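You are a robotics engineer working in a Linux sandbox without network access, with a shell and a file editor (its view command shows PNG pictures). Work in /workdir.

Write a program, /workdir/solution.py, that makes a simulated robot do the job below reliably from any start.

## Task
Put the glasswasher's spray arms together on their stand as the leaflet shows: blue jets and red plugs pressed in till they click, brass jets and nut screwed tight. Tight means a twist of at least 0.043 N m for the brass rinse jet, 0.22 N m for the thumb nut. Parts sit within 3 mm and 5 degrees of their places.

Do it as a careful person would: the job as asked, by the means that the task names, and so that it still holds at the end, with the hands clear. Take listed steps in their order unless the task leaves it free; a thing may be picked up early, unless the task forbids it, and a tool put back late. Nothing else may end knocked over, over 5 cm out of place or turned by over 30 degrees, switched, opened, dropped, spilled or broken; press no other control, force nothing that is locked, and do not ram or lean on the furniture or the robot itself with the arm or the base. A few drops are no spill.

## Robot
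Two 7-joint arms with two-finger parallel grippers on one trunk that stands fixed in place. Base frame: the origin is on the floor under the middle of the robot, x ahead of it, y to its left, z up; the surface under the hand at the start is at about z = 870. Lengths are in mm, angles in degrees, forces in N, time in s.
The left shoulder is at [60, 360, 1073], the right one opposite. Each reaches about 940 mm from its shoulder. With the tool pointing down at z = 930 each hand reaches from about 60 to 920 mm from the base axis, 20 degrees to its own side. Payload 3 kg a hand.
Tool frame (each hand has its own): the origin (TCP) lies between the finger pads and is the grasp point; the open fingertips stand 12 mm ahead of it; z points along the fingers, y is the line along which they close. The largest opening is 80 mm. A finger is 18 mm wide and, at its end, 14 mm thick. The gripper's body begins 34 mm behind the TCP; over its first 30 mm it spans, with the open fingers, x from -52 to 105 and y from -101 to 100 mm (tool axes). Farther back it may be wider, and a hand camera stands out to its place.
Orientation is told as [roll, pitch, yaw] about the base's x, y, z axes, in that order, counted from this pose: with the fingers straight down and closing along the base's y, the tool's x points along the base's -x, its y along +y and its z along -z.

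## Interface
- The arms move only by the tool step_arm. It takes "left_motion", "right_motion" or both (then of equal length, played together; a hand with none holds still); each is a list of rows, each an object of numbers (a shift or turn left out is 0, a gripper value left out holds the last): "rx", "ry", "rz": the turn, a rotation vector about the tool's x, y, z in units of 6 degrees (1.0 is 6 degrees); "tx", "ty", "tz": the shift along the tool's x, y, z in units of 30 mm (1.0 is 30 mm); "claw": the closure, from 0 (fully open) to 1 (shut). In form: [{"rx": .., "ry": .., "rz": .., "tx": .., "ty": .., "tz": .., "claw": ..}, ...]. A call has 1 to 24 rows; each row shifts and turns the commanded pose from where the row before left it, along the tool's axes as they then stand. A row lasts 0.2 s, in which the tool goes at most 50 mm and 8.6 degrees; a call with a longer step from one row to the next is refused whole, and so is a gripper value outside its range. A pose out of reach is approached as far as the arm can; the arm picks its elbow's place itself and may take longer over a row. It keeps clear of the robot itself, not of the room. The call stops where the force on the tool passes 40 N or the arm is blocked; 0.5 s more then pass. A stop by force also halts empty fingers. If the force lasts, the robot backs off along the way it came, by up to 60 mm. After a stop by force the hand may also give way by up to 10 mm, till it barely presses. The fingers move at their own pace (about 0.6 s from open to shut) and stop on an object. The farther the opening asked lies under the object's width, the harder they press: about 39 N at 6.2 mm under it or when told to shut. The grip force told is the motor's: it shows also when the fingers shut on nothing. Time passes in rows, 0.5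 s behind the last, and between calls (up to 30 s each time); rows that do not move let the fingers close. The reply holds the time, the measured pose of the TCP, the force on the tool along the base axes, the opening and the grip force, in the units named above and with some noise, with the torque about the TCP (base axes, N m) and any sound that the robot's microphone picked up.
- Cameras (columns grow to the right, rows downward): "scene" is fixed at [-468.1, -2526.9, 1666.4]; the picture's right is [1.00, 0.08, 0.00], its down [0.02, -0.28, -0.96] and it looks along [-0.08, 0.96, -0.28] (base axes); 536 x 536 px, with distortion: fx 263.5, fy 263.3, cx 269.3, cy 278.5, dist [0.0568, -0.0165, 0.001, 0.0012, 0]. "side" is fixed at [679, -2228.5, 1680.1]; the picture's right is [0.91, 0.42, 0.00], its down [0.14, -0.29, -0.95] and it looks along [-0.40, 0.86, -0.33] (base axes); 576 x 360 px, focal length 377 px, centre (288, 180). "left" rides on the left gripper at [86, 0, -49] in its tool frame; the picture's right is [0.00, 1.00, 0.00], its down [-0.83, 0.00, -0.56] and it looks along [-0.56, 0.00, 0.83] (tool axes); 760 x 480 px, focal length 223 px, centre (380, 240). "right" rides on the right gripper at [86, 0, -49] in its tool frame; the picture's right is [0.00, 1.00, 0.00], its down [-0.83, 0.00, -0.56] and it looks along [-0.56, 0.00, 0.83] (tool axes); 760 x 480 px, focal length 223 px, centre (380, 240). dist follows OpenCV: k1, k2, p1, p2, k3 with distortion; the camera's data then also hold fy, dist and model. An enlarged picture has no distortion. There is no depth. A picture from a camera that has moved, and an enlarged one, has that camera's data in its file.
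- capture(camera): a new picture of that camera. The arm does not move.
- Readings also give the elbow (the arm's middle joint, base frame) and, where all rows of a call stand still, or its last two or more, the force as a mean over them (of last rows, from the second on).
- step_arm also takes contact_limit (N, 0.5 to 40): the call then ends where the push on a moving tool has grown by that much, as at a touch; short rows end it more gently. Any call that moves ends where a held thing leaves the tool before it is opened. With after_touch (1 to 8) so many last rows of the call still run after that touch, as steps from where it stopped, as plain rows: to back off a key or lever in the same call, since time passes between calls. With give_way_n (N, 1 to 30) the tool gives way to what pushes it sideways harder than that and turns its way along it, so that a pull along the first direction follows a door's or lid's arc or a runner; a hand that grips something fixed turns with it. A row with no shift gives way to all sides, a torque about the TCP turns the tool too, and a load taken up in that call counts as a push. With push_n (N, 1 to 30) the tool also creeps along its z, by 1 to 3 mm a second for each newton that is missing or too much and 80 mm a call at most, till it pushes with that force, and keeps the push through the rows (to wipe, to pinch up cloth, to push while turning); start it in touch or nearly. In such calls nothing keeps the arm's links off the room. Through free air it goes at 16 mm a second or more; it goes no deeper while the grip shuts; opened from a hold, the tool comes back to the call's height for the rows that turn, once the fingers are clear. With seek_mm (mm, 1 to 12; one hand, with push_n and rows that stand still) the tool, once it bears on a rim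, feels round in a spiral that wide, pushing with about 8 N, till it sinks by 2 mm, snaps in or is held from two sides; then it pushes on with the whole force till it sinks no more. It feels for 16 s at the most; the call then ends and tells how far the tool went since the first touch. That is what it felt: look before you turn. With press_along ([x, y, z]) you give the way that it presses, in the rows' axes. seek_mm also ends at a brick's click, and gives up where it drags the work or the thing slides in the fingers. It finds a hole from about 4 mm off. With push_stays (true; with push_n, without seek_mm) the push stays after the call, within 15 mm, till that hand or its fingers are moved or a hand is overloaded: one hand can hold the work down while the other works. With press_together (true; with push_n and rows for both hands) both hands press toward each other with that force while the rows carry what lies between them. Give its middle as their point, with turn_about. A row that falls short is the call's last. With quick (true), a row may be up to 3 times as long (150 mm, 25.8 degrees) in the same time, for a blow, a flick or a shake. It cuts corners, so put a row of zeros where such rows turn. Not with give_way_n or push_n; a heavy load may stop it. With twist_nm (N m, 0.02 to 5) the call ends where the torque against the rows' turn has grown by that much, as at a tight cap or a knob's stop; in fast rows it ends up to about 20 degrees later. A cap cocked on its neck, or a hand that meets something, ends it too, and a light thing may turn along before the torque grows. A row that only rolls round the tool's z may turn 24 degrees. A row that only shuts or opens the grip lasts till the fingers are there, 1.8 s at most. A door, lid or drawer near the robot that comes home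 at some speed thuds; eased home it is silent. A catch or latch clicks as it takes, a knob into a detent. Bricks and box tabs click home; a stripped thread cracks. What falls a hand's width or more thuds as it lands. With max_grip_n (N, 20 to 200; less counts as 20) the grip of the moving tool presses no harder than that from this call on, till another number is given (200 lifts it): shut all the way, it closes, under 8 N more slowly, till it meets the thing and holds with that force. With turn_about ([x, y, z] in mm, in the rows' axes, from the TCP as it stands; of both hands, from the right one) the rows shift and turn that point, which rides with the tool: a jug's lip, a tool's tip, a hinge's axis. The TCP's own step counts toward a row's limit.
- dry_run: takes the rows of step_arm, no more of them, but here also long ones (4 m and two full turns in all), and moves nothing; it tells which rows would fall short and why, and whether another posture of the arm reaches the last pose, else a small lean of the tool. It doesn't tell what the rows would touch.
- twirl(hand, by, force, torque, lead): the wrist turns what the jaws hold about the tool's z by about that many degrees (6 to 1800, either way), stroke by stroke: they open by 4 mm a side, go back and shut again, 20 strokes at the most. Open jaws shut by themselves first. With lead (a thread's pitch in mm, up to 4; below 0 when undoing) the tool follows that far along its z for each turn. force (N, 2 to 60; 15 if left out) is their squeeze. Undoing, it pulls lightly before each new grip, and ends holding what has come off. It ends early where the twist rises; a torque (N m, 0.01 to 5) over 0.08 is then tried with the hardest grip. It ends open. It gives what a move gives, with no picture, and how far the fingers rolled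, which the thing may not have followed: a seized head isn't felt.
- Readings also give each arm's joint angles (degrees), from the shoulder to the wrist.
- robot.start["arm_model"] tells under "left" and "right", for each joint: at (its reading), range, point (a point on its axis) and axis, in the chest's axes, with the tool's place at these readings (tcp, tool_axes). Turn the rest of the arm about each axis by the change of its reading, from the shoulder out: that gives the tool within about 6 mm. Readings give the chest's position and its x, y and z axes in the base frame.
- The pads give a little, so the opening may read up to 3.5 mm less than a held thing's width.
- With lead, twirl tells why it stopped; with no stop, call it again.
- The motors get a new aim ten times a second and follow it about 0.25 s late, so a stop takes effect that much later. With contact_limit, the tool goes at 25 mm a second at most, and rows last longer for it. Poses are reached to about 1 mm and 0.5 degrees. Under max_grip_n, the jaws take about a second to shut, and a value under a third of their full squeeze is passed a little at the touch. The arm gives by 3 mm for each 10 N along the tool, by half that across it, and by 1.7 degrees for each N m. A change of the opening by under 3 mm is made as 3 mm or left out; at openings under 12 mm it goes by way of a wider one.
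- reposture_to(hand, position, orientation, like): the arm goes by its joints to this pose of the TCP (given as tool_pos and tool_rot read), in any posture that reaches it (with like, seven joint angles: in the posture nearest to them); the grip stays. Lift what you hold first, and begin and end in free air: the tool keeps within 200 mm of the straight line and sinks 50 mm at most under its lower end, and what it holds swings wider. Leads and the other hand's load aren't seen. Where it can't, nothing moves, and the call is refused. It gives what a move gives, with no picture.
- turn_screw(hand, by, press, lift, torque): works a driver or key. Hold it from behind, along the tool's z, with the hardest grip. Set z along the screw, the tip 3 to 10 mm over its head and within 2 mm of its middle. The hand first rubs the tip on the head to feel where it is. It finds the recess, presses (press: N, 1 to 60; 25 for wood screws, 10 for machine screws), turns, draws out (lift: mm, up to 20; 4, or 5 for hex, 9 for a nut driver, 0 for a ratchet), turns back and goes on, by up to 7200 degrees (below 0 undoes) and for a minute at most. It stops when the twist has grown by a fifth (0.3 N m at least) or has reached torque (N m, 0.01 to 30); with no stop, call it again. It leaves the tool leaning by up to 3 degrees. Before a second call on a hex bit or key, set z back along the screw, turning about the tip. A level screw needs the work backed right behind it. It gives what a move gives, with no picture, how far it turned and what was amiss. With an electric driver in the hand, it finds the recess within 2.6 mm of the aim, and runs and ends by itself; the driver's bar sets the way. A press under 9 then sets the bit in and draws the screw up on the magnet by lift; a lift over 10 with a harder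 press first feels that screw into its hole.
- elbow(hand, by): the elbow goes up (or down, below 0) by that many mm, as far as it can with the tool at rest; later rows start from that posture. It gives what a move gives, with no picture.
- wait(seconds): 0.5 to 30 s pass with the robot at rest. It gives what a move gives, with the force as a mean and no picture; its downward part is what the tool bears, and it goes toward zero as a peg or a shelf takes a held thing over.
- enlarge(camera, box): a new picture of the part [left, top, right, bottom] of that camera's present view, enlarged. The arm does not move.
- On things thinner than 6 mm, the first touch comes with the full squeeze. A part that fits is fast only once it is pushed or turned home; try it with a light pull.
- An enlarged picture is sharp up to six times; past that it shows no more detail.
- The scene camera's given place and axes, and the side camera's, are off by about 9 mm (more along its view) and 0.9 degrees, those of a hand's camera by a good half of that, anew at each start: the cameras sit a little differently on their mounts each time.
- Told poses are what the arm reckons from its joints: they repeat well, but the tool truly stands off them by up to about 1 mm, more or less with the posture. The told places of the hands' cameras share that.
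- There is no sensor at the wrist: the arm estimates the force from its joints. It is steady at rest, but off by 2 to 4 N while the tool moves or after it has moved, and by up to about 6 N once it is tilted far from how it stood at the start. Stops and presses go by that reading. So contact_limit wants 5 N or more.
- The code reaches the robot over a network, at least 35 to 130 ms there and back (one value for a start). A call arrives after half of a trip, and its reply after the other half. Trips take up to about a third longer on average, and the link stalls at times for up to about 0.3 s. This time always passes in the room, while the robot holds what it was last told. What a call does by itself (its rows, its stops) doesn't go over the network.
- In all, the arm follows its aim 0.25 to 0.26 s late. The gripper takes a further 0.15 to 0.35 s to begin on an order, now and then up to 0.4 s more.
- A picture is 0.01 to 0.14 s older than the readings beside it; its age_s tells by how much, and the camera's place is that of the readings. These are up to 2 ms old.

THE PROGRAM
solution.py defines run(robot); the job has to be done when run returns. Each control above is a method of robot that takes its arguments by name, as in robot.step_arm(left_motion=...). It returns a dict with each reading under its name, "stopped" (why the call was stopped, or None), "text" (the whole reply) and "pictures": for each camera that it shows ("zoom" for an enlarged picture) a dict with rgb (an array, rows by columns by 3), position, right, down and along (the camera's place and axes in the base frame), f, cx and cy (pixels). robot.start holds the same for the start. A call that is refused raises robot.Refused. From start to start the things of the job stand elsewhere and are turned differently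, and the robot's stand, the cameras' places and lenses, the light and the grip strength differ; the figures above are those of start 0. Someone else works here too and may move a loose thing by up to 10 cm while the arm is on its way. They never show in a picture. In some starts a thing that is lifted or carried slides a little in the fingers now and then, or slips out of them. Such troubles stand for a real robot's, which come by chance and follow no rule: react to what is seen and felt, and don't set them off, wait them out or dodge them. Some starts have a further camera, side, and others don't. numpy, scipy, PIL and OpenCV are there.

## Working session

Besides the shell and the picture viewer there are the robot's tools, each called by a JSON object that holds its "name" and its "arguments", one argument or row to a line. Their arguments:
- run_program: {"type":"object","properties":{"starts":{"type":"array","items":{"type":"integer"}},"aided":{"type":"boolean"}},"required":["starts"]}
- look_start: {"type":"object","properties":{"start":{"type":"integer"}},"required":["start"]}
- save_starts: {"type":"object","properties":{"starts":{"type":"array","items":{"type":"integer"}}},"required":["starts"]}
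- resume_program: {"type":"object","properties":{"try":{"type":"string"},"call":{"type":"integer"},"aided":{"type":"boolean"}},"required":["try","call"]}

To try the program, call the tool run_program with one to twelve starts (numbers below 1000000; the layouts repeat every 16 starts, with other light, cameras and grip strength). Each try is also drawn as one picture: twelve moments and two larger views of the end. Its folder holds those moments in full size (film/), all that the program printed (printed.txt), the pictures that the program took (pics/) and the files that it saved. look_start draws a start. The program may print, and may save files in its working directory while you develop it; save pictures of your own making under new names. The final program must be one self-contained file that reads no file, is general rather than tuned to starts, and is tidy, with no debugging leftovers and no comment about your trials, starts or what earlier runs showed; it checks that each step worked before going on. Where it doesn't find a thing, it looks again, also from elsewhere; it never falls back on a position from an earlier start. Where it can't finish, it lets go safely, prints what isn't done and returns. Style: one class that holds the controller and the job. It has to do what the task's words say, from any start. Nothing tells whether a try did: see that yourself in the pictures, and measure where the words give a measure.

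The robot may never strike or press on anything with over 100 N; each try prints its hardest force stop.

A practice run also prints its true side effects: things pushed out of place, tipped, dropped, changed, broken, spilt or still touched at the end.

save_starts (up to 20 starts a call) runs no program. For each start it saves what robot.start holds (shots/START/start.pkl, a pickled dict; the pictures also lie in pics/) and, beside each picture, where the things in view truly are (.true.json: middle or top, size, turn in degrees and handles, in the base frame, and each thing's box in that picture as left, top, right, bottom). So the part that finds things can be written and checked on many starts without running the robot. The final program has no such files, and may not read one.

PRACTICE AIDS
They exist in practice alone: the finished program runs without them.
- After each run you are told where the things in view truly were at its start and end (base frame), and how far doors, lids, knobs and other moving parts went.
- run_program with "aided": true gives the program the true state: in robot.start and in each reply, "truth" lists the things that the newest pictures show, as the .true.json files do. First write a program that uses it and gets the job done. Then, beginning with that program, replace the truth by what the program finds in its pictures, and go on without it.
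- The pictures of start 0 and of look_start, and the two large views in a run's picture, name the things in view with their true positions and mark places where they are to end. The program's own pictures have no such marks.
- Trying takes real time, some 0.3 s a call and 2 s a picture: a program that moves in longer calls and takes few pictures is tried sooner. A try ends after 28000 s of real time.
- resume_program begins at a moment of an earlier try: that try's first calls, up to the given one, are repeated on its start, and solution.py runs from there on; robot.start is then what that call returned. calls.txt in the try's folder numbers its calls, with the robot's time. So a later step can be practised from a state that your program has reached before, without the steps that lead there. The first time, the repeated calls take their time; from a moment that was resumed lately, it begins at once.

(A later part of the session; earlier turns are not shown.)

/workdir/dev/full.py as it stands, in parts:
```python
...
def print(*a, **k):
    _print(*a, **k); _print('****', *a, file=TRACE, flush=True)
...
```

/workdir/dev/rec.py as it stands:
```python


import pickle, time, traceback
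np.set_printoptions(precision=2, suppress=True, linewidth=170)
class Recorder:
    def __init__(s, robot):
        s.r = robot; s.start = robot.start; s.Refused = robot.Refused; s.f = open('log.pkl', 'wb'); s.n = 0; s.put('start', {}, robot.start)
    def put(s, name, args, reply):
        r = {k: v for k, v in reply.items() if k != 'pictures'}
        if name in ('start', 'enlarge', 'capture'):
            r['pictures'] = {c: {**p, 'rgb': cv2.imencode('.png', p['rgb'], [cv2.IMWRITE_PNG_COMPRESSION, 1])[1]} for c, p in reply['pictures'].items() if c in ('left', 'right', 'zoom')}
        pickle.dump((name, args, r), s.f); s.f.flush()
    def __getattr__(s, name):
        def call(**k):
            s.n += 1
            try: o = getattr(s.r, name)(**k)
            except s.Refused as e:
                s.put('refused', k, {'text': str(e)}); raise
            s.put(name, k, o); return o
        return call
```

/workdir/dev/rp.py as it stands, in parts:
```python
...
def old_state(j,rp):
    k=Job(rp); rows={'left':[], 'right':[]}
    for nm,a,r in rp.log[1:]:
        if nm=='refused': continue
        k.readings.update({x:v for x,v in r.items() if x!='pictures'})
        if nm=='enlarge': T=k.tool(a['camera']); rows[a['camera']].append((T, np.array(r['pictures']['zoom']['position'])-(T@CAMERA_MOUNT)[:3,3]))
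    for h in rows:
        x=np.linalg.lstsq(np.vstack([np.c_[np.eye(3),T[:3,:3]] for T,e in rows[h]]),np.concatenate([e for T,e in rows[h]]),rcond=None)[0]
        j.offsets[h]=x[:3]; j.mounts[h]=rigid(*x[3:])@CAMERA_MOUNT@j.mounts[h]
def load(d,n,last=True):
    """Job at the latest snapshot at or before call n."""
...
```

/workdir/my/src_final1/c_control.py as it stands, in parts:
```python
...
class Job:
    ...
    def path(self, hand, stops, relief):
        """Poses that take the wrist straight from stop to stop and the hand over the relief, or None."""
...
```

{"name": "run_program", "arguments": {
  "starts": [69,70,71,72,74,75,76,77,78,89]
}}

```text
start 69: the program ran to its end; ended at 1781 s after 727 calls; force stops 0; side effects: none; picture: runs/036_start69/film.png
truly, at the start (base frame, mm): thrust ring middle [710.0, -100.0, 891.0], turned -90.0 degrees; wide wash arm middle [840.0, 205.0, 889.0], turned -90.0 degrees; spacer sleeve middle [710.0, -165.0, 889.0], turned -90.0 degrees; narrow rinse arm middle [846.0, -180.0, 887.0], turned -94.0 degrees; spindle washer middle [710.0, -225.0, 888.0], turned -90.0 degrees; push-in jet middle [668.0, 215.0, 885.0], turned 62.0 degrees; push-in jet middle [659.0, 164.0, 885.0], turned -99.0 degrees; push-in jet middle [794.0, 123.0, 885.0], turned 57.0 degrees; push-in jet middle [649.0, 280.0, 885.0], turned -169.0 degrees; push-in jet middle [673.0, 127.0, 885.0], turned -88.0 degrees; push-in jet middle [753.0, 114.0, 885.0], turned 81.0 degrees; flush plug middle [715.0, 325.0, 889.0], turned -90.0 degrees; flush plug middle [770.0, 325.0, 889.0], turned -90.0 degrees; brass rinse jet middle [797.0, -195.0, 885.0], turned 114.0 degrees; brass rinse jet middle [841.0, 25.0,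 885.0], turned 52.0 degrees; brass rinse jet middle [641.0, -177.0, 885.0], turned 172.0 degrees
truly, at the end (base frame, mm): thrust ring middle [705.0, 25.0, 922.0], turned -73.0 degrees; wide wash arm middle [705.0, 25.0, 937.0], turned -90.0 degrees; spacer sleeve middle [705.0, 24.0, 959.0], turned -87.0 degrees; narrow rinse arm middle [705.0, 24.0, 979.0], turned 1.0 degrees; spindle washer middle [704.0, 25.0, 989.0], turned -60.0 degrees; push-in jet middle [706.0, -81.0, 953.0], turned -84.0 degrees; push-in jet middle [706.0, -21.0, 953.0], turned -95.0 degrees; push-in jet middle [706.0, -51.0, 953.0], turned -61.0 degrees; push-in jet middle [704.0, 131.0, 953.0], turned 90.0 degrees; push-in jet middle [705.0, 71.0, 953.0], turned 64.0 degrees; push-in jet middle [705.0, 101.0, 953.0], turned 151.0 degrees; flush plug middle [704.0, 162.0, 951.0], turned -118.0 degrees; flush plug middle [706.0, -112.0, 951.0], turned -115.0 degrees; brass rinse jet middle [767.0, 25.0, 993.0], turned 114.0 degrees; brass rinse jet middle [643.0, 23.0, 993.0], turned -159.0 degrees; brass rinse jet middle [573.0, 22.0, 993.0], turned 173.0 degrees
Setback: the right hand did not get through: stopped in row 8 (right hand): the held thing left the tool; the commanded pose is now the measured one.
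The spray arms are assembled.

start 70: the program ran to its end; ended at 2688 s after 1024 calls; force stops 0; side effects: none; picture: runs/036_start70/film.png
truly, at the start (base frame, mm): thrust ring middle [610.0, 0.0, 891.0], turned -90.0 degrees; wide wash arm middle [740.0, 305.0, 889.0], turned -90.0 degrees; spacer sleeve middle [617.0, -71.0, 889.0], turned -163.0 degrees; narrow rinse arm middle [740.0, -55.0, 887.0], turned -90.0 degrees; spindle washer middle [610.0, -125.0, 888.0], turned -90.0 degrees; push-in jet middle [556.0, 398.0, 885.0], turned -178.0 degrees; push-in jet middle [520.0, 263.0, 886.0], turned 84.0 degrees; push-in jet middle [695.0, 208.0, 885.0], turned -174.0 degrees; push-in jet middle [563.0, 228.0, 885.0], turned -169.0 degrees; push-in jet middle [551.0, 280.0, 885.0], turned 155.0 degrees; push-in jet middle [670.0, 290.0, 891.0], turned -90.0 degrees; flush plug middle [615.0, 425.0, 889.0], turned -90.0 degrees; flush plug middle [670.0, 425.0, 889.0], turned -90.0 degrees; brass rinse jet middle [650.0, -3.0, 885.0], turned -152.0 degrees; brass rinse jet middle [811.0, -72.0, 877.0], turned 59.0 degrees; brass rinse jet middle [648.0, -129.0, 885.0], turned 102.0 degrees
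truly, at the end (base frame, mm): thrust ring middle [605.0, 124.0, 922.0], turned -102.0 degrees; wide wash arm middle [605.0, 124.0, 937.0], turned -90.0 degrees; spacer sleeve middle [605.0, 124.0, 959.0], turned -150.0 degrees; narrow rinse arm middle [605.0, 125.0, 979.0], turned 0.0 degrees; spindle washer middle [605.0, 125.0, 989.0], turned -10.0 degrees; push-in jet middle [606.0, 200.0, 953.0], turned 135.0 degrees; push-in jet middle [605.0, 170.0, 953.0], turned 18.0 degrees; push-in jet middle [605.0, 48.0, 953.0], turned -112.0 degrees; push-in jet middle [605.0, 18.0, 953.0], turned -90.0 degrees; push-in jet middle [606.0, 230.0, 953.0], turned 120.0 degrees; push-in jet middle [605.0, 78.0, 953.0], turned -124.0 degrees; flush plug middle [605.0, -13.0, 951.0], turned -135.0 degrees; flush plug middle [606.0, 261.0, 951.0], turned -131.0 degrees; brass rinse jet middle [543.0, 125.0, 993.0], turned -170.0 degrees; brass rinse jet middle [667.0, 125.0, 993.0], turned 0.0 degrees; brass rinse jet middle [473.0, 126.0, 993.0], turned -130.0 degrees
Setback: the left hand did not get through: stopped in row 8 (left hand): the held thing left the tool; the commanded pose is now the measured one.
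Setback: the blue jet is not where it was.
Setback: the blue jet is not where it was.
Setback: the blue jet is not where it was.
Setback: the blue jet is not where it was.
Setback: no blue jet was to be seen.
Setback: the right hand did not get through: stopped in row 6 (right hand): the held thing left the tool; the commanded pose is now the measured one.
The spray arms are assembled.

start 71: the program ran to its end; ended at 4784 s after 1447 calls; force stops 0; side effects: none; picture: runs/036_start71/film.png
truly, at the start (base frame, mm): thrust ring middle [660.0, -250.0, 891.0], turned -90.0 degrees; wide wash arm middle [803.0, 78.0, 889.0], turned -88.0 degrees; spacer sleeve middle [733.0, -236.0, 889.0], turned 0.0 degrees; narrow rinse arm middle [790.0, -305.0, 887.0], turned -90.0 degrees; spindle washer middle [660.0, -375.0, 888.0], turned -90.0 degrees; push-in jet middle [600.0, 128.0, 886.0], turned 166.0 degrees; push-in jet middle [600.0, -20.0, 885.0], turned -173.0 degrees; push-in jet middle [744.0, -27.0, 886.0], turned -20.0 degrees; push-in jet middle [675.0, 230.0, 885.0], turned -28.0 degrees; push-in jet middle [610.0, 176.0, 885.0], turned 172.0 degrees; push-in jet middle [659.0, 11.0, 886.0], turned -135.0 degrees; flush plug middle [665.0, 175.0, 889.0], turned -90.0 degrees; flush plug middle [720.0, 175.0, 889.0], turned -90.0 degrees; brass rinse jet middle [870.0, -303.0, 877.0], turned 179.0 degrees; brass rinse jet middle [690.0, -313.0, 887.0], turned -180.0 degrees; brass rinse jet middle [592.0, -305.0, 885.0], turned 57.0 degrees
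truly, at the end (base frame, mm): thrust ring middle [655.0, -124.0, 922.0], turned -71.0 degrees; wide wash arm middle [655.0, -125.0, 937.0], turned -65.0 degrees; spacer sleeve middle [733.0, -236.0, 889.0], turned 0.0 degrees; narrow rinse arm middle [790.0, -305.0, 887.0], turned -90.0 degrees; spindle washer middle [660.0, -375.0, 888.0], turned -90.0 degrees; push-in jet middle [688.0, -194.0, 953.0], turned -61.0 degrees; push-in jet middle [623.0, -56.0, 953.0], turned 128.0 degrees; push-in jet middle [636.0, -83.0, 953.0], turned 143.0 degrees; push-in jet middle [610.0, -29.0, 953.0], turned 65.0 degrees; push-in jet middle [493.0, 319.0, 878.0], turned -65.0 degrees; push-in jet middle [675.0, -166.0, 953.0], turned 169.0 degrees; flush plug middle [665.0, 175.0, 889.0], turned -90.0 degrees; flush plug middle [720.0, 175.0, 889.0], turned -90.0 degrees; brass rinse jet middle [870.0, -303.0, 877.0], turned 179.0 degrees; brass rinse jet middle [690.0, -313.0, 887.0], turned -180.0 degrees; brass rinse jet middle [592.0, -305.0, 885.0], turned 57.0 degrees
Setback: the wide arm is not where it was.
Setback: the left hand did not get through: stopped in row 9 (left hand): the held thing left the tool; the commanded pose is now the measured one.
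Setback: no blue jet was to be seen.
Setback: no blue jet was to be seen.
Setback: no blue jet was to be seen.
Setback: no blue jet was to be seen.
Setback: no blue jet was to be seen.
Setback: no blue jet was to be seen.
Setback: no blue jet was to be seen.
Setback: no blue jet was to be seen.
Setback: no blue jet was to be seen.
Setback: no blue jet was to be seen.
Not done: 1 x blue jet, 2 x red plug, 1 x green sleeve, 1 x narrow arm, 4 x brass jet, 1 x washer, 1 x thumb nut, setting the arms crosswise.

start 72: the program ran to its end; ended at 2313 s after 953 calls; force stops 0; side effects: none; picture: runs/036_start72/film.png
truly, at the start (base frame, mm): thrust ring middle [710.0, -250.0, 891.0], turned -90.0 degrees; wide wash arm middle [840.0, 55.0, 889.0], turned -90.0 degrees; spacer sleeve middle [861.0, -131.0, 889.0], turned 101.0 degrees; narrow rinse arm middle [840.0, -305.0, 887.0], turned -90.0 degrees; spindle washer middle [710.0, -375.0, 888.0], turned -90.0 degrees; push-in jet middle [635.0, 71.0, 885.0], turned 147.0 degrees; push-in jet middle [651.0, 29.0, 885.0], turned 147.0 degrees; push-in jet middle [795.0, -27.0, 885.0], turned 175.0 degrees; push-in jet middle [633.0, 133.0, 885.0], turned -109.0 degrees; push-in jet middle [665.0, 158.0, 885.0], turned -139.0 degrees; push-in jet middle [793.0, -93.0, 885.0], turned 149.0 degrees; flush plug middle [715.0, 175.0, 889.0], turned -90.0 degrees; flush plug middle [770.0, 175.0, 889.0], turned -90.0 degrees; brass rinse jet middle [900.0, -299.0, 877.0], turned -97.0 degrees; brass rinse jet middle [935.0, -312.0, 877.0], turned -127.0 degrees; brass rinse jet middle [628.0, -302.0, 885.0], turned -65.0 degrees
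truly, at the end (base frame, mm): thrust ring middle [705.0, -124.0, 922.0], turned -70.0 degrees; wide wash arm middle [706.0, -125.0, 937.0], turned -91.0 degrees; spacer sleeve middle [706.0, -125.0, 959.0], turned 30.0 degrees; narrow rinse arm middle [705.0, -124.0, 979.0], turned -180.0 degrees; spindle washer middle [705.0, -125.0, 989.0], turned -80.0 degrees; push-in jet middle [705.0, -231.0, 953.0], turned -136.0 degrees; push-in jet middle [706.0, -79.0, 953.0], turned 90.0 degrees; push-in jet middle [706.0, -49.0, 953.0], turned 134.0 degrees; push-in jet middle [705.0, -171.0, 953.0], turned -30.0 degrees; push-in jet middle [705.0, -201.0, 953.0], turned -71.0 degrees; push-in jet middle [707.0, -19.0, 953.0], turned 33.0 degrees; flush plug middle [707.0, 12.0, 951.0], turned -113.0 degrees; flush plug middle [704.0, -262.0, 951.0], turned 119.0 degrees; brass rinse jet middle [573.0, -125.0, 993.0], turned 134.0 degrees; brass rinse jet middle [767.0, -124.0, 993.0], turned -131.0 degrees; brass rinse jet middle [643.0, -124.0, 993.0], turned -173.0 degrees
Setback: the brass jet is not where it was.
Setback: the right hand did not get through: stopped in row 11 (right hand): the held thing left the tool; the commanded pose is now the measured one.
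Setback: the left hand did not get through: stopped in row 5 (left hand): the held thing left the tool; the commanded pose is now the measured one.
Setback: the green sleeve did not go in.
Setback: the green sleeve did not go in.
Setback: the right hand did not get through: stopped in row 6 (right hand): the held thing left the tool; the commanded pose is now the measured one.
Setback: the right hand was stopped: stopped in row 3 (right hand): the held thing left the tool; the commanded pose is now the measured one.
Setback: the brass jet lies otherwise than it seemed.
Setback: no brass jet was to be reached.
The spray arms are assembled.

start 74: the program ran to its end; ended at 1677 s after 704 calls; force stops 0; side effects: none; picture: runs/036_start74/film.png
truly, at the start (base frame, mm): thrust ring middle [710.0, -200.0, 891.0], turned -90.0 degrees; wide wash arm middle [842.0, 148.0, 889.0], turned 84.0 degrees; spacer sleeve middle [710.0, -265.0, 889.0], turned -90.0 degrees; narrow rinse arm middle [840.0, -255.0, 887.0], turned -90.0 degrees; spindle washer middle [710.0, -325.0, 888.0], turned -90.0 degrees; push-in jet middle [640.0, 115.0, 885.0], turned 121.0 degrees; push-in jet middle [664.0, 149.0, 886.0], turned -100.0 degrees; push-in jet middle [692.0, 20.0, 885.0], turned 107.0 degrees; push-in jet middle [627.0, 188.0, 886.0], turned -165.0 degrees; push-in jet middle [649.0, 63.0, 886.0], turned -88.0 degrees; push-in jet middle [808.0, 49.0, 885.0], turned 131.0 degrees; flush plug middle [715.0, 225.0, 889.0], turned -90.0 degrees; flush plug middle [770.0, 225.0, 889.0], turned -90.0 degrees; brass rinse jet middle [793.0, -190.0, 885.0], turned 136.0 degrees; brass rinse jet middle [876.0, -291.0, 886.0], turned 179.0 degrees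; brass rinse jet middle [570.0, -275.0, 878.0], turned -129.0 degrees
truly, at the end (base frame, mm): thrust ring middle [705.0, -75.0, 922.0], turned -79.0 degrees; wide wash arm middle [705.0, -75.0, 937.0], turned 90.0 degrees; spacer sleeve middle [705.0, -75.0, 959.0], turned -119.0 degrees; narrow rinse arm middle [705.0, -74.0, 979.0], turned -180.0 degrees; spindle washer middle [705.0, -75.0, 989.0], turned -80.0 degrees; push-in jet middle [705.0, -29.0, 953.0], turned 131.0 degrees; push-in jet middle [705.0, 31.0, 953.0], turned 149.0 degrees; push-in jet middle [705.0, -121.0, 953.0], turned -40.0 degrees; push-in jet middle [705.0, 1.0, 953.0], turned 60.0 degrees; push-in jet middle [705.0, -151.0, 953.0], turned -110.0 degrees; push-in jet middle [705.0, -181.0, 953.0], turned 83.0 degrees; flush plug middle [706.0, -212.0, 951.0], turned 19.0 degrees; flush plug middle [705.0, 62.0, 951.0], turned -159.0 degrees; brass rinse jet middle [643.0, -75.0, 993.0], turned 92.0 degrees; brass rinse jet middle [837.0, -74.0, 993.0], turned 48.0 degrees; brass rinse jet middle [573.0, -75.0, 993.0], turned 54.0 degrees
The spray arms are assembled.

start 75: the program ran to its end; ended at 1751 s after 721 calls; force stops 0; side effects: none; picture: runs/036_start75/film.png
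truly, at the start (base frame, mm): thrust ring middle [660.0, -200.0, 891.0], turned -90.0 degrees; wide wash arm middle [790.0, 105.0, 889.0], turned -90.0 degrees; spacer sleeve middle [634.0, -255.0, 889.0], turned -160.0 degrees; narrow rinse arm middle [790.0, -255.0, 887.0], turned -90.0 degrees; spindle washer middle [660.0, -325.0, 888.0], turned -90.0 degrees; push-in jet middle [595.0, 41.0, 885.0], turned 147.0 degrees; push-in jet middle [744.0, 150.0, 885.0], turned 128.0 degrees; push-in jet middle [702.0, 50.0, 885.0], turned 104.0 degrees; push-in jet middle [637.0, 34.0, 885.0], turned -18.0 degrees; push-in jet middle [590.0, 106.0, 885.0], turned -179.0 degrees; push-in jet middle [720.0, 90.0, 891.0], turned -90.0 degrees; flush plug middle [665.0, 225.0, 889.0], turned -90.0 degrees; flush plug middle [720.0, 225.0, 889.0], turned -90.0 degrees; brass rinse jet middle [749.0, -240.0, 885.0], turned 90.0 degrees; brass rinse jet middle [719.0, -171.0, 885.0], turned 100.0 degrees; brass rinse jet middle [625.0, -319.0, 885.0], turned 104.0 degrees
truly, at the end (base frame, mm): thrust ring middle [655.0, -75.0, 922.0], turned -85.0 degrees; wide wash arm middle [655.0, -75.0, 937.0], turned -90.0 degrees; spacer sleeve middle [655.0, -75.0, 959.0], turned -178.0 degrees; narrow rinse arm middle [655.0, -75.0, 979.0], turned 0.0 degrees; spindle washer middle [655.0, -75.0, 989.0], turned -70.0 degrees; push-in jet middle [655.0, -181.0, 953.0], turned -155.0 degrees; push-in jet middle [655.0, 31.0, 953.0], turned 145.0 degrees; push-in jet middle [655.0, -151.0, 953.0], turned -86.0 degrees; push-in jet middle [655.0, -121.0, 953.0], turned -95.0 degrees; push-in jet middle [655.0, 1.0, 953.0], turned 28.0 degrees; push-in jet middle [655.0,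 -29.0, 953.0], turned -125.0 degrees; flush plug middle [656.0, 62.0, 951.0], turned -112.0 degrees; flush plug middle [655.0, -212.0, 951.0], turned -92.0 degrees; brass rinse jet middle [787.0, -76.0, 993.0], turned -2.0 degrees; brass rinse jet middle [593.0, -74.0, 993.0], turned 126.0 degrees; brass rinse jet middle [523.0, -74.0, 993.0], turned 56.0 degrees
Setback: the narrow arm spun away under the brass jet.
Setback: the narrow arm is not as it was.
The spray arms are assembled.

start 76: the program ran to its end; ended at 1776 s after 754 calls; force stops 0; side effects: none; picture: runs/036_start76/film.png
truly, at the start (base frame, mm): thrust ring middle [610.0, -100.0, 891.0], turned -90.0 degrees; wide wash arm middle [756.0, 184.0, 889.0], turned -93.0 degrees; spacer sleeve middle [800.0, -174.0, 881.0], turned 28.0 degrees; narrow rinse arm middle [740.0, -155.0, 887.0], turned -90.0 degrees; spindle washer middle [610.0, -225.0, 888.0], turned -90.0 degrees; push-in jet middle [558.0, 267.0, 886.0], turned 97.0 degrees; push-in jet middle [541.0, 317.0, 885.0], turned -124.0 degrees; push-in jet middle [640.0, 153.0, 885.0], turned 115.0 degrees; push-in jet middle [576.0, 193.0, 885.0], turned 101.0 degrees; push-in jet middle [582.0, 161.0, 885.0], turned 115.0 degrees; push-in jet middle [679.0, 163.0, 886.0], turned 125.0 degrees; flush plug middle [615.0, 325.0, 889.0], turned -90.0 degrees; flush plug middle [670.0, 325.0, 889.0], turned -90.0 degrees; brass rinse jet middle [781.0, -10.0, 885.0], turned -95.0 degrees; brass rinse jet middle [685.0, -93.0, 885.0], turned 159.0 degrees; brass rinse jet middle [519.0, -249.0, 886.0], turned -173.0 degrees
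truly, at the end (base frame, mm): thrust ring middle [605.0, 25.0, 922.0], turned -77.0 degrees; wide wash arm middle [605.0, 25.0, 937.0], turned -90.0 degrees; spacer sleeve middle [605.0, 25.0, 959.0], turned 84.0 degrees; narrow rinse arm middle [605.0, 24.0, 979.0], turned 0.0 degrees; spindle washer middle [604.0, 25.0, 989.0], turned -70.0 degrees; push-in jet middle [605.0, -51.0, 953.0], turned -124.0 degrees; push-in jet middle [605.0, 131.0, 953.0], turned 118.0 degrees; push-in jet middle [605.0, -81.0, 953.0], turned -95.0 degrees; push-in jet middle [605.0, -21.0, 953.0], turned -66.0 degrees; push-in jet middle [605.0, 71.0, 953.0], turned 46.0 degrees; push-in jet middle [605.0, 101.0, 953.0], turned -11.0 degrees; flush plug middle [606.0, 162.0, 951.0], turned -126.0 degrees; flush plug middle [605.0, -112.0, 951.0], turned -147.0 degrees; brass rinse jet middle [473.0, 25.0, 993.0], turned -137.0 degrees; brass rinse jet middle [543.0, 25.0, 993.0], turned 175.0 degrees; brass rinse jet middle [667.0, 24.0, 993.0], turned -76.0 degrees
Setback: the blue jet is not where it was.
Setback: the left hand was stopped: stopped in row 3 (left hand): the held thing left the tool; the commanded pose is now the measured one.
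The spray arms are assembled.

start 77: the program ran to its end; ended at 1837 s after 781 calls; force stops 0; side effects: none; picture: runs/036_start77/film.png
truly, at the start (base frame, mm): thrust ring middle [610.0, -100.0, 891.0], turned -90.0 degrees; wide wash arm middle [740.0, 205.0, 889.0], turned -90.0 degrees; spacer sleeve middle [610.0, -165.0, 889.0], turned -90.0 degrees; narrow rinse arm middle [740.0, -155.0, 887.0], turned -90.0 degrees; spindle washer middle [610.0, -225.0, 888.0], turned -90.0 degrees; push-in jet middle [553.0, 289.0, 885.0], turned 146.0 degrees; push-in jet middle [632.0, 397.0, 877.0], turned 125.0 degrees; push-in jet middle [644.0, 175.0, 885.0], turned 24.0 degrees; push-in jet middle [545.0, 188.0, 885.0], turned 174.0 degrees; push-in jet middle [571.0, 227.0, 885.0], turned -165.0 degrees; push-in jet middle [684.0, 147.0, 885.0], turned -179.0 degrees; flush plug middle [615.0, 325.0, 889.0], turned -90.0 degrees; flush plug middle [670.0, 325.0, 889.0], turned -90.0 degrees; brass rinse jet middle [828.0, -170.0, 877.0], turned -55.0 degrees; brass rinse jet middle [683.0, -97.0, 885.0], turned -120.0 degrees; brass rinse jet middle [670.0, -220.0, 891.0], turned -90.0 degrees
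truly, at the end (base frame, mm): thrust ring middle [606.0, 25.0, 922.0], turned -72.0 degrees; wide wash arm middle [605.0, 25.0, 937.0], turned -89.0 degrees; spacer sleeve middle [605.0, 24.0, 959.0], turned -76.0 degrees; narrow rinse arm middle [605.0, 24.0, 979.0], turned 0.0 degrees; spindle washer middle [606.0, 24.0, 989.0], turned -70.0 degrees; push-in jet middle [604.0, 101.0, 953.0], turned -178.0 degrees; push-in jet middle [607.0, -81.0, 953.0], turned 170.0 degrees; push-in jet middle [606.0, -21.0, 953.0], turned -25.0 degrees; push-in jet middle [605.0, 71.0, 953.0], turned 86.0 degrees; push-in jet middle [606.0, -51.0, 953.0], turned -58.0 degrees; push-in jet middle [604.0, 131.0, 953.0], turned 58.0 degrees; flush plug middle [607.0, -112.0, 951.0], turned -63.0 degrees; flush plug middle [604.0, 162.0, 951.0], turned -125.0 degrees; brass rinse jet middle [473.0, 24.0, 993.0], turned 176.0 degrees; brass rinse jet middle [737.0, 23.0, 993.0], turned 64.0 degrees; brass rinse jet middle [543.0, 24.0, 993.0], turned -163.0 degrees
Setback: the blue jet is not where it was.
Setback: the right hand did not get through: stopped in row 8 (right hand): the held thing left the tool; the commanded pose is now the measured one.
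Setback: the brass jet does not show in its place.
The spray arms are assembled.

start 78: the program ran to its end; ended at 1821 s after 742 calls; force stops 0; side effects: none; picture: runs/036_start78/film.png
truly, at the start (base frame, mm): thrust ring middle [610.0, -250.0, 891.0], turned -90.0 degrees; wide wash arm middle [740.0, 55.0, 889.0], turned -90.0 degrees; spacer sleeve middle [698.0, -330.0, 889.0], turned 174.0 degrees; narrow rinse arm middle [740.0, -305.0, 887.0], turned -90.0 degrees; spindle washer middle [610.0, -375.0, 888.0], turned -90.0 degrees; push-in jet middle [590.0, -16.0, 885.0], turned -88.0 degrees; push-in jet middle [519.0, 81.0, 885.0], turned -148.0 degrees; push-in jet middle [672.0, -2.0, 885.0], turned -111.0 degrees; push-in jet middle [670.0, 120.0, 891.0], turned -90.0 degrees; push-in jet middle [499.0, 131.0, 877.0], turned 163.0 degrees; push-in jet middle [670.0, 40.0, 891.0], turned -90.0 degrees; flush plug middle [615.0, 175.0, 889.0], turned -90.0 degrees; flush plug middle [670.0, 175.0, 889.0], turned -90.0 degrees; brass rinse jet middle [645.0, -272.0, 885.0], turned -114.0 degrees; brass rinse jet middle [796.0, -345.0, 877.0], turned 72.0 degrees; brass rinse jet middle [696.0, -393.0, 885.0], turned -131.0 degrees
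truly, at the end (base frame, mm): thrust ring middle [605.0, -126.0, 922.0], turned -68.0 degrees; wide wash arm middle [605.0, -125.0, 937.0], turned -90.0 degrees; spacer sleeve middle [605.0, -126.0, 959.0], turned -164.0 degrees; narrow rinse arm middle [605.0, -126.0, 979.0], turned -180.0 degrees; spindle washer middle [605.0, -125.0, 989.0], turned -69.0 degrees; push-in jet middle [605.0, -171.0, 953.0], turned -128.0 degrees; push-in jet middle [605.0, -19.0, 953.0], turned 79.0 degrees; push-in jet middle [605.0, -201.0, 953.0], turned -131.0 degrees; push-in jet middle [605.0, -79.0, 953.0], turned -105.0 degrees; push-in jet middle [605.0, -231.0, 953.0], turned 139.0 degrees; push-in jet middle [605.0, -49.0, 953.0], turned -140.0 degrees; flush plug middle [605.0, -262.0, 951.0], turned -87.0 degrees; flush plug middle [605.0, 12.0, 951.0], turned -117.0 degrees; brass rinse jet middle [737.0, -126.0, 993.0], turned -62.0 degrees; brass rinse jet middle [473.0, -126.0, 993.0], turned -171.0 degrees; brass rinse jet middle [667.0, -126.0, 993.0], turned 62.0 degrees
Setback: the blue jet is not where it was.
Setback: the brass jet is not home.
The spray arms are assembled.

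start 89: the program ran to its end; ended at 1689 s after 697 calls; force stops 0; side effects: none; picture: runs/036_start89/film.png
truly, at the start (base frame, mm): thrust ring middle [610.0, -150.0, 891.0], turned -90.0 degrees; wide wash arm middle [740.0, 155.0, 889.0], turned -90.0 degrees; spacer sleeve middle [797.0, -264.0, 885.0], turned 157.0 degrees; narrow rinse arm middle [740.0, -205.0, 887.0], turned -90.0 degrees; spindle washer middle [610.0, -275.0, 888.0], turned -90.0 degrees; push-in jet middle [609.0, 322.0, 885.0], turned -144.0 degrees; push-in jet middle [626.0, 375.0, 877.0], turned 25.0 degrees; push-in jet middle [687.0, 91.0, 886.0], turned 116.0 degrees; push-in jet middle [579.0, 247.0, 885.0], turned 155.0 degrees; push-in jet middle [559.0, 81.0, 885.0], turned 166.0 degrees; push-in jet middle [636.0, 152.0, 885.0], turned 161.0 degrees; flush plug middle [615.0, 275.0, 889.0], turned -90.0 degrees; flush plug middle [670.0, 275.0, 889.0], turned -90.0 degrees; brass rinse jet middle [811.0, -27.0, 877.0], turned -66.0 degrees; brass rinse jet middle [626.0, -224.0, 885.0], turned 77.0 degrees; brass rinse jet middle [565.0, -244.0, 885.0], turned 116.0 degrees
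truly, at the end (base frame, mm): thrust ring middle [605.0, -25.0, 922.0], turned -77.0 degrees; wide wash arm middle [605.0, -25.0, 937.0], turned -90.0 degrees; spacer sleeve middle [605.0, -25.0, 959.0], turned -147.0 degrees; narrow rinse arm middle [605.0, -24.0, 979.0], turned 180.0 degrees; spindle washer middle [606.0, -26.0, 989.0], turned -70.0 degrees; push-in jet middle [605.0, 21.0, 953.0], turned 65.0 degrees; push-in jet middle [605.0, -101.0, 953.0], turned -173.0 degrees; push-in jet middle [606.0, 51.0, 953.0], turned 144.0 degrees; push-in jet middle [606.0, 81.0, 953.0], turned 100.0 degrees; push-in jet middle [605.0, -131.0, 953.0], turned -54.0 degrees; push-in jet middle [605.0, -71.0, 953.0], turned 177.0 degrees; flush plug middle [606.0, 112.0, 951.0], turned -119.0 degrees; flush plug middle [604.0, -162.0, 951.0], turned 162.0 degrees; brass rinse jet middle [667.0, -25.0, 993.0], turned -148.0 degrees; brass rinse jet middle [543.0, -24.0, 993.0], turned 152.0 degrees; brass rinse jet middle [737.0, -25.0, 993.0], turned 22.0 degrees
Setback: the blue jet is not where it was.
Setback: the blue jet is not where it was.
The spray arms are assembled.
```

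```bash
cd /workdir; ls runs/036_start71; ls runs/036_start71/film; ls runs/036_start71/pics | wc -l; grep -n "left the tool" runs/036_start71/calls.txt | head; cat /sys/fs/cgroup/memory.events 2>/dev/null
```

```text
calls.txt
film
film.png
pics
printed.txt
solution.py
00_0s.png
01_101s.png
02_175s.png
03_380s.png
04_818s.png
05_1258s.png
06_1552s.png
07_2140s.png
08_2963s.png
09_3858s.png
10_4282s.png
11_4784s.png
958
```

View /workdir/runs/036_start71/film.png

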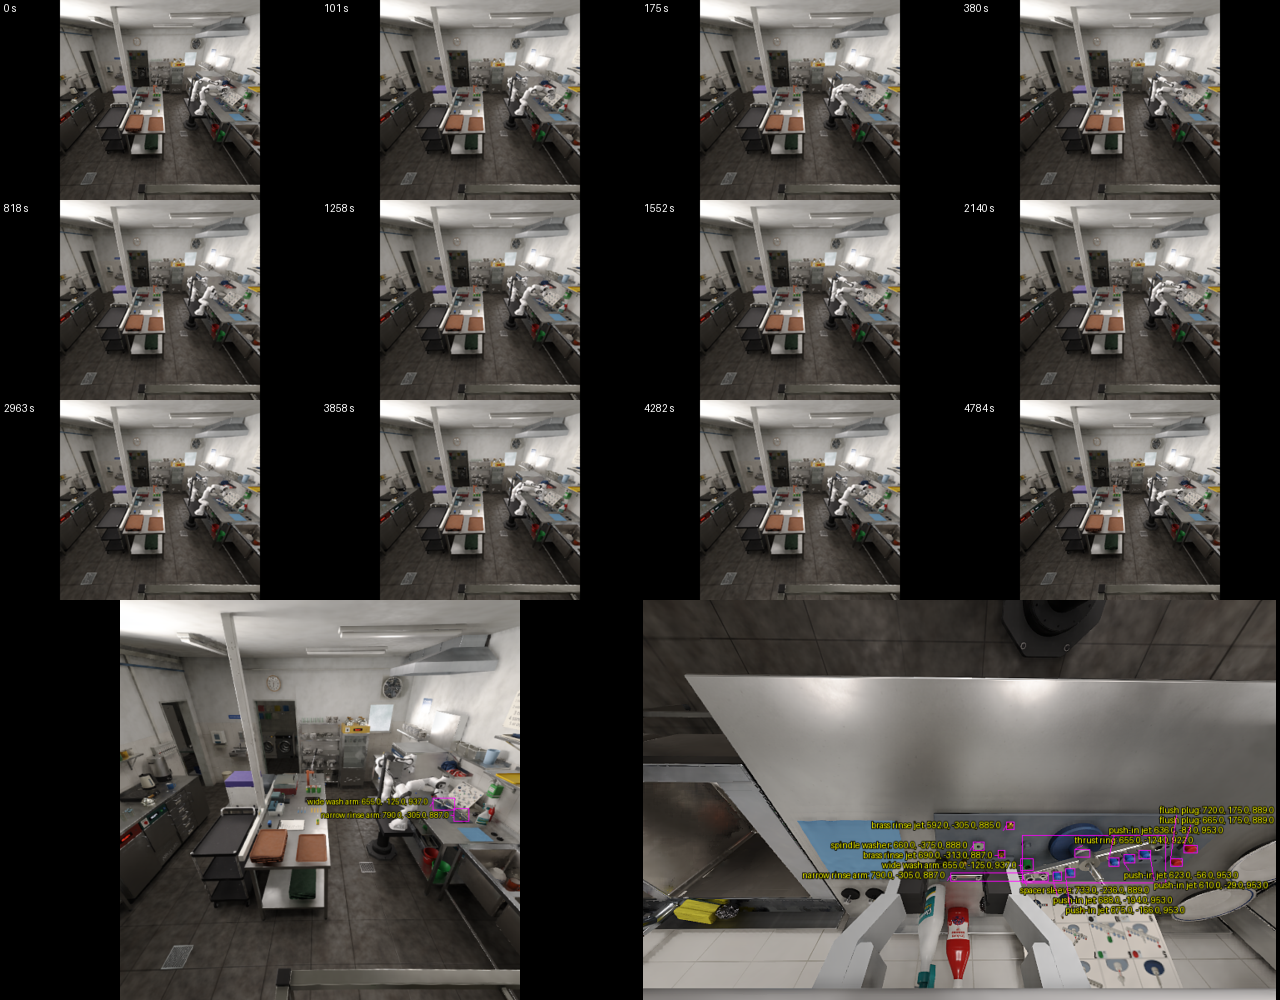

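```bash
cd /workdir; export OMP_NUM_THREADS=1; cat > /tmp/ends.py <<'E'
import glob, cv2, numpy as np, sys, os
run=sys.argv[1]; ims=[]
for s in sys.argv[2:]:
    fs=sorted(glob.glob(f'runs/{run}_start{s}/pics/*zoom*.png'), key=lambda f:int(os.path.basename(f).split('_')[0]))
    im=cv2.imread(fs[-1]); im=cv2.resize(im,(570,360)); cv2.putText(im,s+' '+os.path.basename(fs[-1]),(5,20),0,0.6,(0,255,255),2); ims.append(im)
while len(ims)%3: ims.append(0*ims[0])
cv2.imwrite('my/v.png',np.vstack([np.hstack(ims[i:i+3]) for i in range(0,len(ims),3)]))
E
ls runs/036_start69/pics | tail -4; python /tmp/ends.py 036 69 70 72 74 75 76 77 78 89; head -5 runs/036_start71/calls.txt | cut -c1-200; grep -c . runs/036_start71/calls.txt; for s in 69 70 72 74 75 76 77 78 89; do echo $s $(grep -c twirl runs/036_start$s/calls.txt); done; grep twirl runs/036_start78/calls.txt | cut -c1-220
```

```text
765_zoom.json
765_zoom.png
781_zoom.json
781_zoom.png
1 1.1 s step_arm
2 1.2 s dry_run
3 3.3 s step_arm
4 3.4 s dry_run
5 6.1 s step_arm
1447
69 14
70 15
72 15
74 15
75 15
76 16
77 16
78 17
89 14
489 936.3 s twirl
490 960.6 s twirl
491 972.5 s twirl
505 998.7 s twirl
506 1010.7 s twirl
538 1117.3 s twirl
539 1139.6 s twirl
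540 1151.8 s twirl
586 1282.9 s twirl
587 1316.6 s twirl
588 1329.2 s twirl
641 1477.6 s twirl
642 1489.7 s twirl
690 1630.9 s twirl
691 1696.2 s twirl
692 1733.4 s twirl
693 1745.8 s twirl
```

View /workdir/my/v.png

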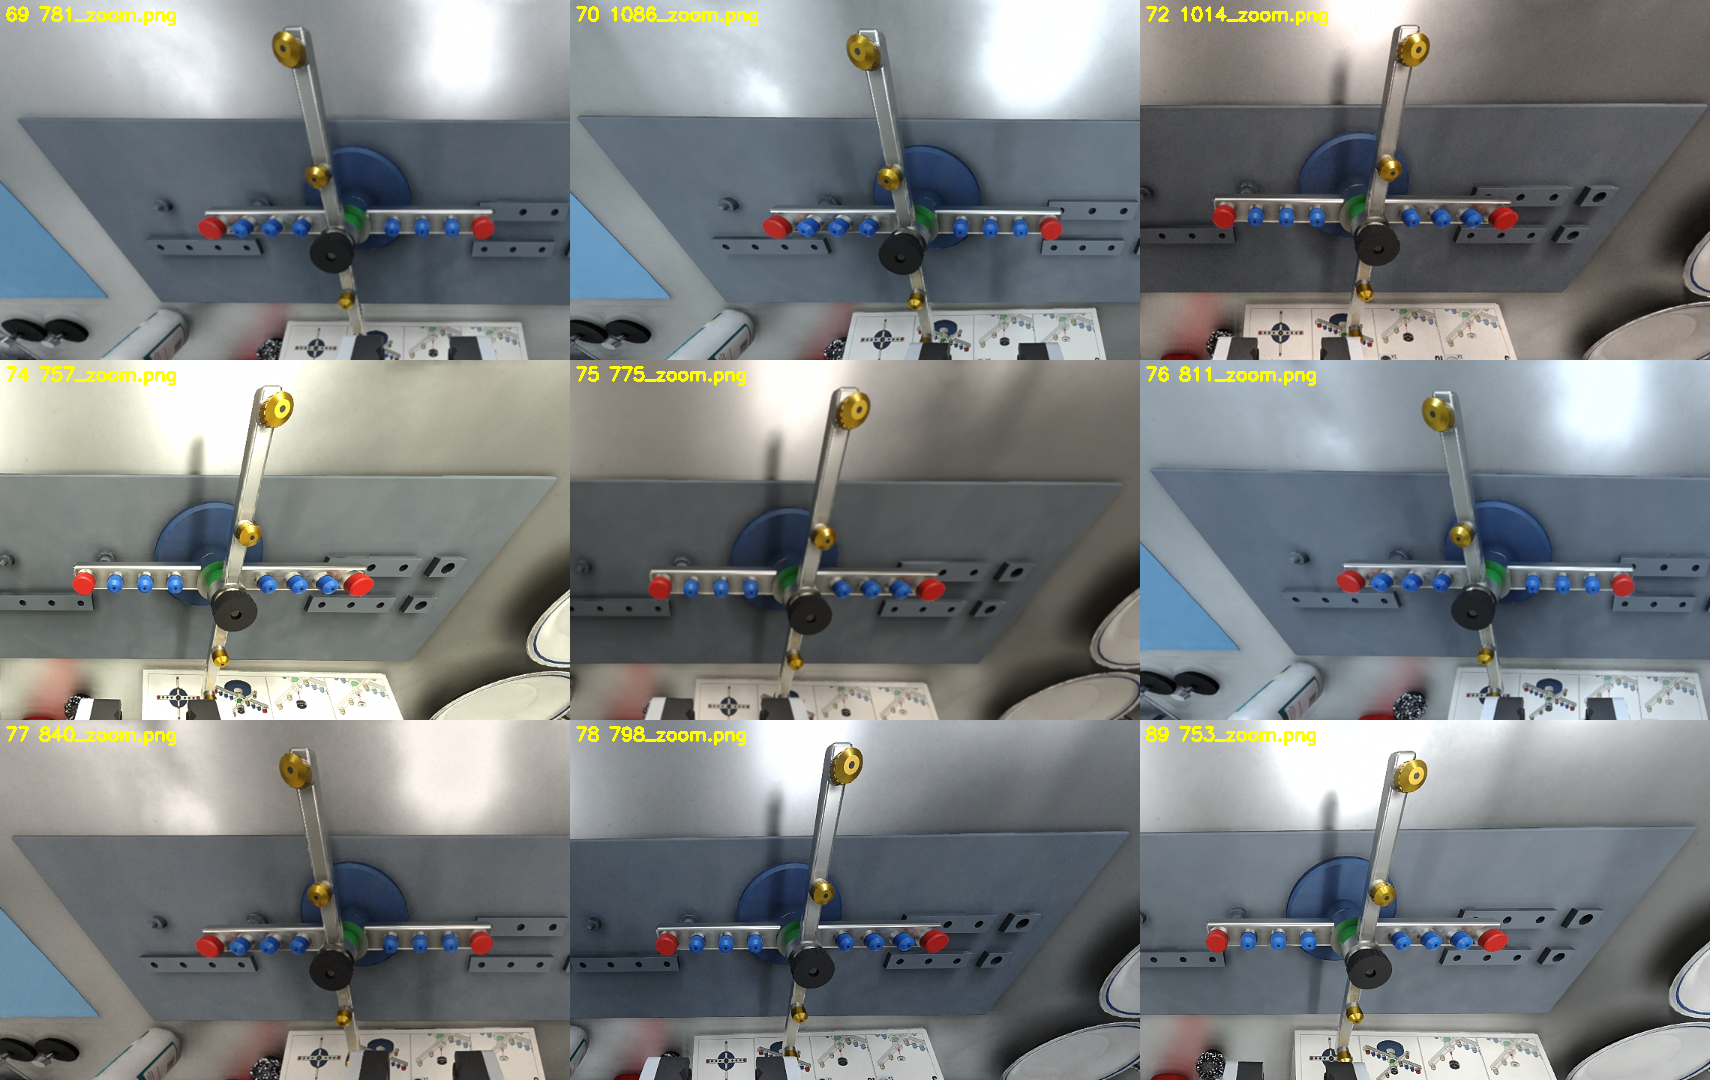

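```bash
cd /workdir; export OMP_NUM_THREADS=1; cat runs/036_start71/pics/100_zoom.json 2>/dev/null | head -30; cat > /tmp/see.py <<'E'
import glob, cv2, numpy as np, sys, os, json
run=sys.argv[1]; P=np.array(eval(sys.argv[2]),float); lo=int(sys.argv[3]); hi=int(sys.argv[4]); ims=[]
fs=sorted(glob.glob(f'runs/{run}/pics/*.json'), key=lambda f:int(os.path.basename(f).split('_')[0]))
for f in fs:
    n=int(os.path.basename(f).split('_')[0])
    if not lo<=n<=hi: continue
    c=json.load(open(f))
    d=P-c['position']; x,y,z=(d@np.array(c[k]) for k in('right','down','along'))
    if z<20: continue
    u,v=x/z*c['f']+c['cx'],y/z*c['f']+c['cy']
    im=cv2.imread(f[:-5]+'.png')
    if 10<u<im.shape[1]-10 and 10<v<im.shape[0]-10:
        print(n,np.round(c['position']),round(u),round(v),round(c['f']/z,2))
        cv2.circle(im,(int(u),int(v)),30,(0,255,0),1); im=cv2.resize(im,(570,360)); cv2.putText(im,str(n),(5,20),0,0.6,(0,255,255),2); ims.append(im)
ims=ims[:9]
while len(ims)%3: ims.append(0*ims[0])
cv2.imwrite('my/v.png',np.vstack([np.hstack(ims[i:i+3]) for i in range(0,len(ims),3)]))
E
python /tmp/see.py 036_start71 "[493,319,878]" 0 700; cat dev/rp.py | head -60; cat dev/mkres.py; cat dev/mk2.sh
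```

```text
0 [ 534.  126. 1217.] 548 46 0.87
0 [ -997. -2518.  2297.] 392 261 0.09
0 [  556. -1471.  2294.] 401 170 0.14
177 [ 400.   76. 1189.] 464 376 1.6
194 [ 676.  290. 1188.] 314 128 2.04
216 [ 570. -130. 1189.] 696 351 1.45
514 [ 401.   75. 1189.] 464 377 1.6
530 [ 676.  292. 1189.] 314 128 2.05
551 [ 569. -131. 1188.] 696 348 1.45
631 [ 402.   76. 1189.] 459 379 1.6
647 [ 675.  291. 1190.] 317 128 2.05
668 [ 573. -130. 1187.] 699 350 1.46
exec(open('/workdir/dev/lib.py').read())
class _U(pickle.Unpickler):
    def persistent_load(s, name): return next(k for k in LEAFLET_ORDER if k.name == name)
def snaps(d):
    out=[]
    with open(d+'/snaps.pkl','rb') as f:
        while True:
            try: out.append(_U(f).load())
            except EOFError: return out
def rundir(r):
    return r if '/' in r else glob.glob('/workdir/runs/'+r)[0]
def old_state(j,rp):
    k=Job(rp); rows={'left':[], 'right':[]}
    for nm,a,r in rp.log[1:]:
        if nm=='refused': continue
        k.readings.update({x:v for x,v in r.items() if x!='pictures'})
        if nm=='enlarge': T=k.tool(a['camera']); rows[a['camera']].append((T, np.array(r['pictures']['zoom']['position'])-(T@CAMERA_MOUNT)[:3,3]))
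    for h in rows:
        x=np.linalg.lstsq(np.vstack([np.c_[np.eye(3),T[:3,:3]] for T,e in rows[h]]),np.concatenate([e for T,e in rows[h]]),rcond=None)[0]
        j.offsets[h]=x[:3]; j.mounts[h]=rigid(*x[3:])@CAMERA_MOUNT@j.mounts[h]
def load(d,n,last=True):
    """Job at the latest snapshot at or before call n."""
    d=rundir(d); rp=Replay(d)
    if 'left' not in rp.start.get('pictures',{}):
        first=decode(pickle.load(open(sorted(glob.glob('/workdir/runs/*_'+d.split('_')[-1]+'/log.pkl'))[0],'rb'))[2]); rp.start={**first,**rp.start,'pictures':first['pictures']}
    j=Job(rp)
    c=[s for s in snaps(d) if s[0]<=n]
    m=c[-1][0]; st=c[-1][1] if last else [s for s in c if s[0]==m][0][1]
    vars(j).update(st); rp.n=m
    if 'offsets' not in st: old_state(j,rp)
    for nm,a,r in rp.log[1:m+1]:
        if nm!='refused': j.readings.update({k:v for k,v in r.items() if k!='pictures'})
    if j.stand is not None: j.chart()
    return j
def at(j,n):
    """Readings as they were after call n."""
    for nm,a,r in j.robot.log[1:n+1]:
        if nm!='refused': j.readings.update({k:v for k,v in r.items() if k!='pictures'})
    j.robot.n=n
def view_at(j,n):
    at(j,n); nm,a,r=j.robot.log[n]; assert nm=='enlarge',nm
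    return j.view(a['camera'],decode(r)['pictures']['zoom'])
def draw(view,axes,part,others,im=None,col=(0,255,255),r=10):
    seen=sighting(view,part.model,lambda v: axes@part.frame,others); return overlay(seen,0,im,col,r)
SHOTS=[]
_refit0=refit
def spy():
    global refit
    def refit(view,axes,part,others,*a,**k):
        o=_refit0(view,axes,part,others,*a,**k)
        im=draw(view,axes,part,others,None,(0,0,255),8); im=draw(view,axes,o,others,im)
        im=np.ascontiguousarray(im[::-1,::-1]); cv2.putText(im,f'{o.score:.2f}',(5,25),0,0.8,(255,255,255),2); SHOTS.append(im[::-1,::-1])
        return o
def rel(j,p): return np.r_[np.array(p[:3])-j.stand,p[3:]].round(1).tolist()
def D(j,p): return f'{p.kind.name} {rel(j,middle(p))} t{tilt(p.frame):.0f} h{heading(p.frame[:3, 2 * (p.kind not in ARMS)]):.0f} s{getattr(p,"score",0):.2f}'
def step(j):
    try: j.advance()
    except RuntimeError as e: print('setback',e)
    except EndOfLog as e: print('eol',e)
exec(open('/workdir/dev/rp.py').read())
import io,base64,zlib,os
d,n=sys.argv[1],int(sys.argv[2]); j=load(d,n); print('resume at call',j.robot.n,rundir(d))
st={k:v for k,v in vars(j).items() if k in 'yaws offsets mounts whites bench stand leaflet calibrated finished parts held pending done lifted dead_ends phantoms'.split()}
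for p in [*j.parts,j.held]:
    if p is None: continue
    if not hasattr(p,'socket'): p.socket=None
    if p.fitted and p.kind in ARMS: p.model=p.kind
start=dict(j.robot.start); start['pictures']={c:{k:v for k,v in p.items() if k!='rgb'} for c,p in start['pictures'].items()}
class P(pickle.Pickler):
    def persistent_id(s,o): return next((k.name for k in LEAFLET_ORDER if k is o),None) if isinstance(o,Record) else None
b=io.BytesIO(); P(b).dump((start,{k:v for k,v in j.readings.items() if k!='pictures'},st))
os.system('sh /workdir/dev/mk2.sh full')
open('/workdir/solution.py','a').write('\nRESUME = %r\nTWEAK = %r\n'%(base64.b64encode(zlib.compress(b.getvalue())).decode(), sys.argv[3] if len(sys.argv)>3 else ''))
cd /workdir; cat src/[a-z]_*.py dev/rec.py dev/$1.py > solution.py; python -m py_compile solution.py && wc -l solution.py
```

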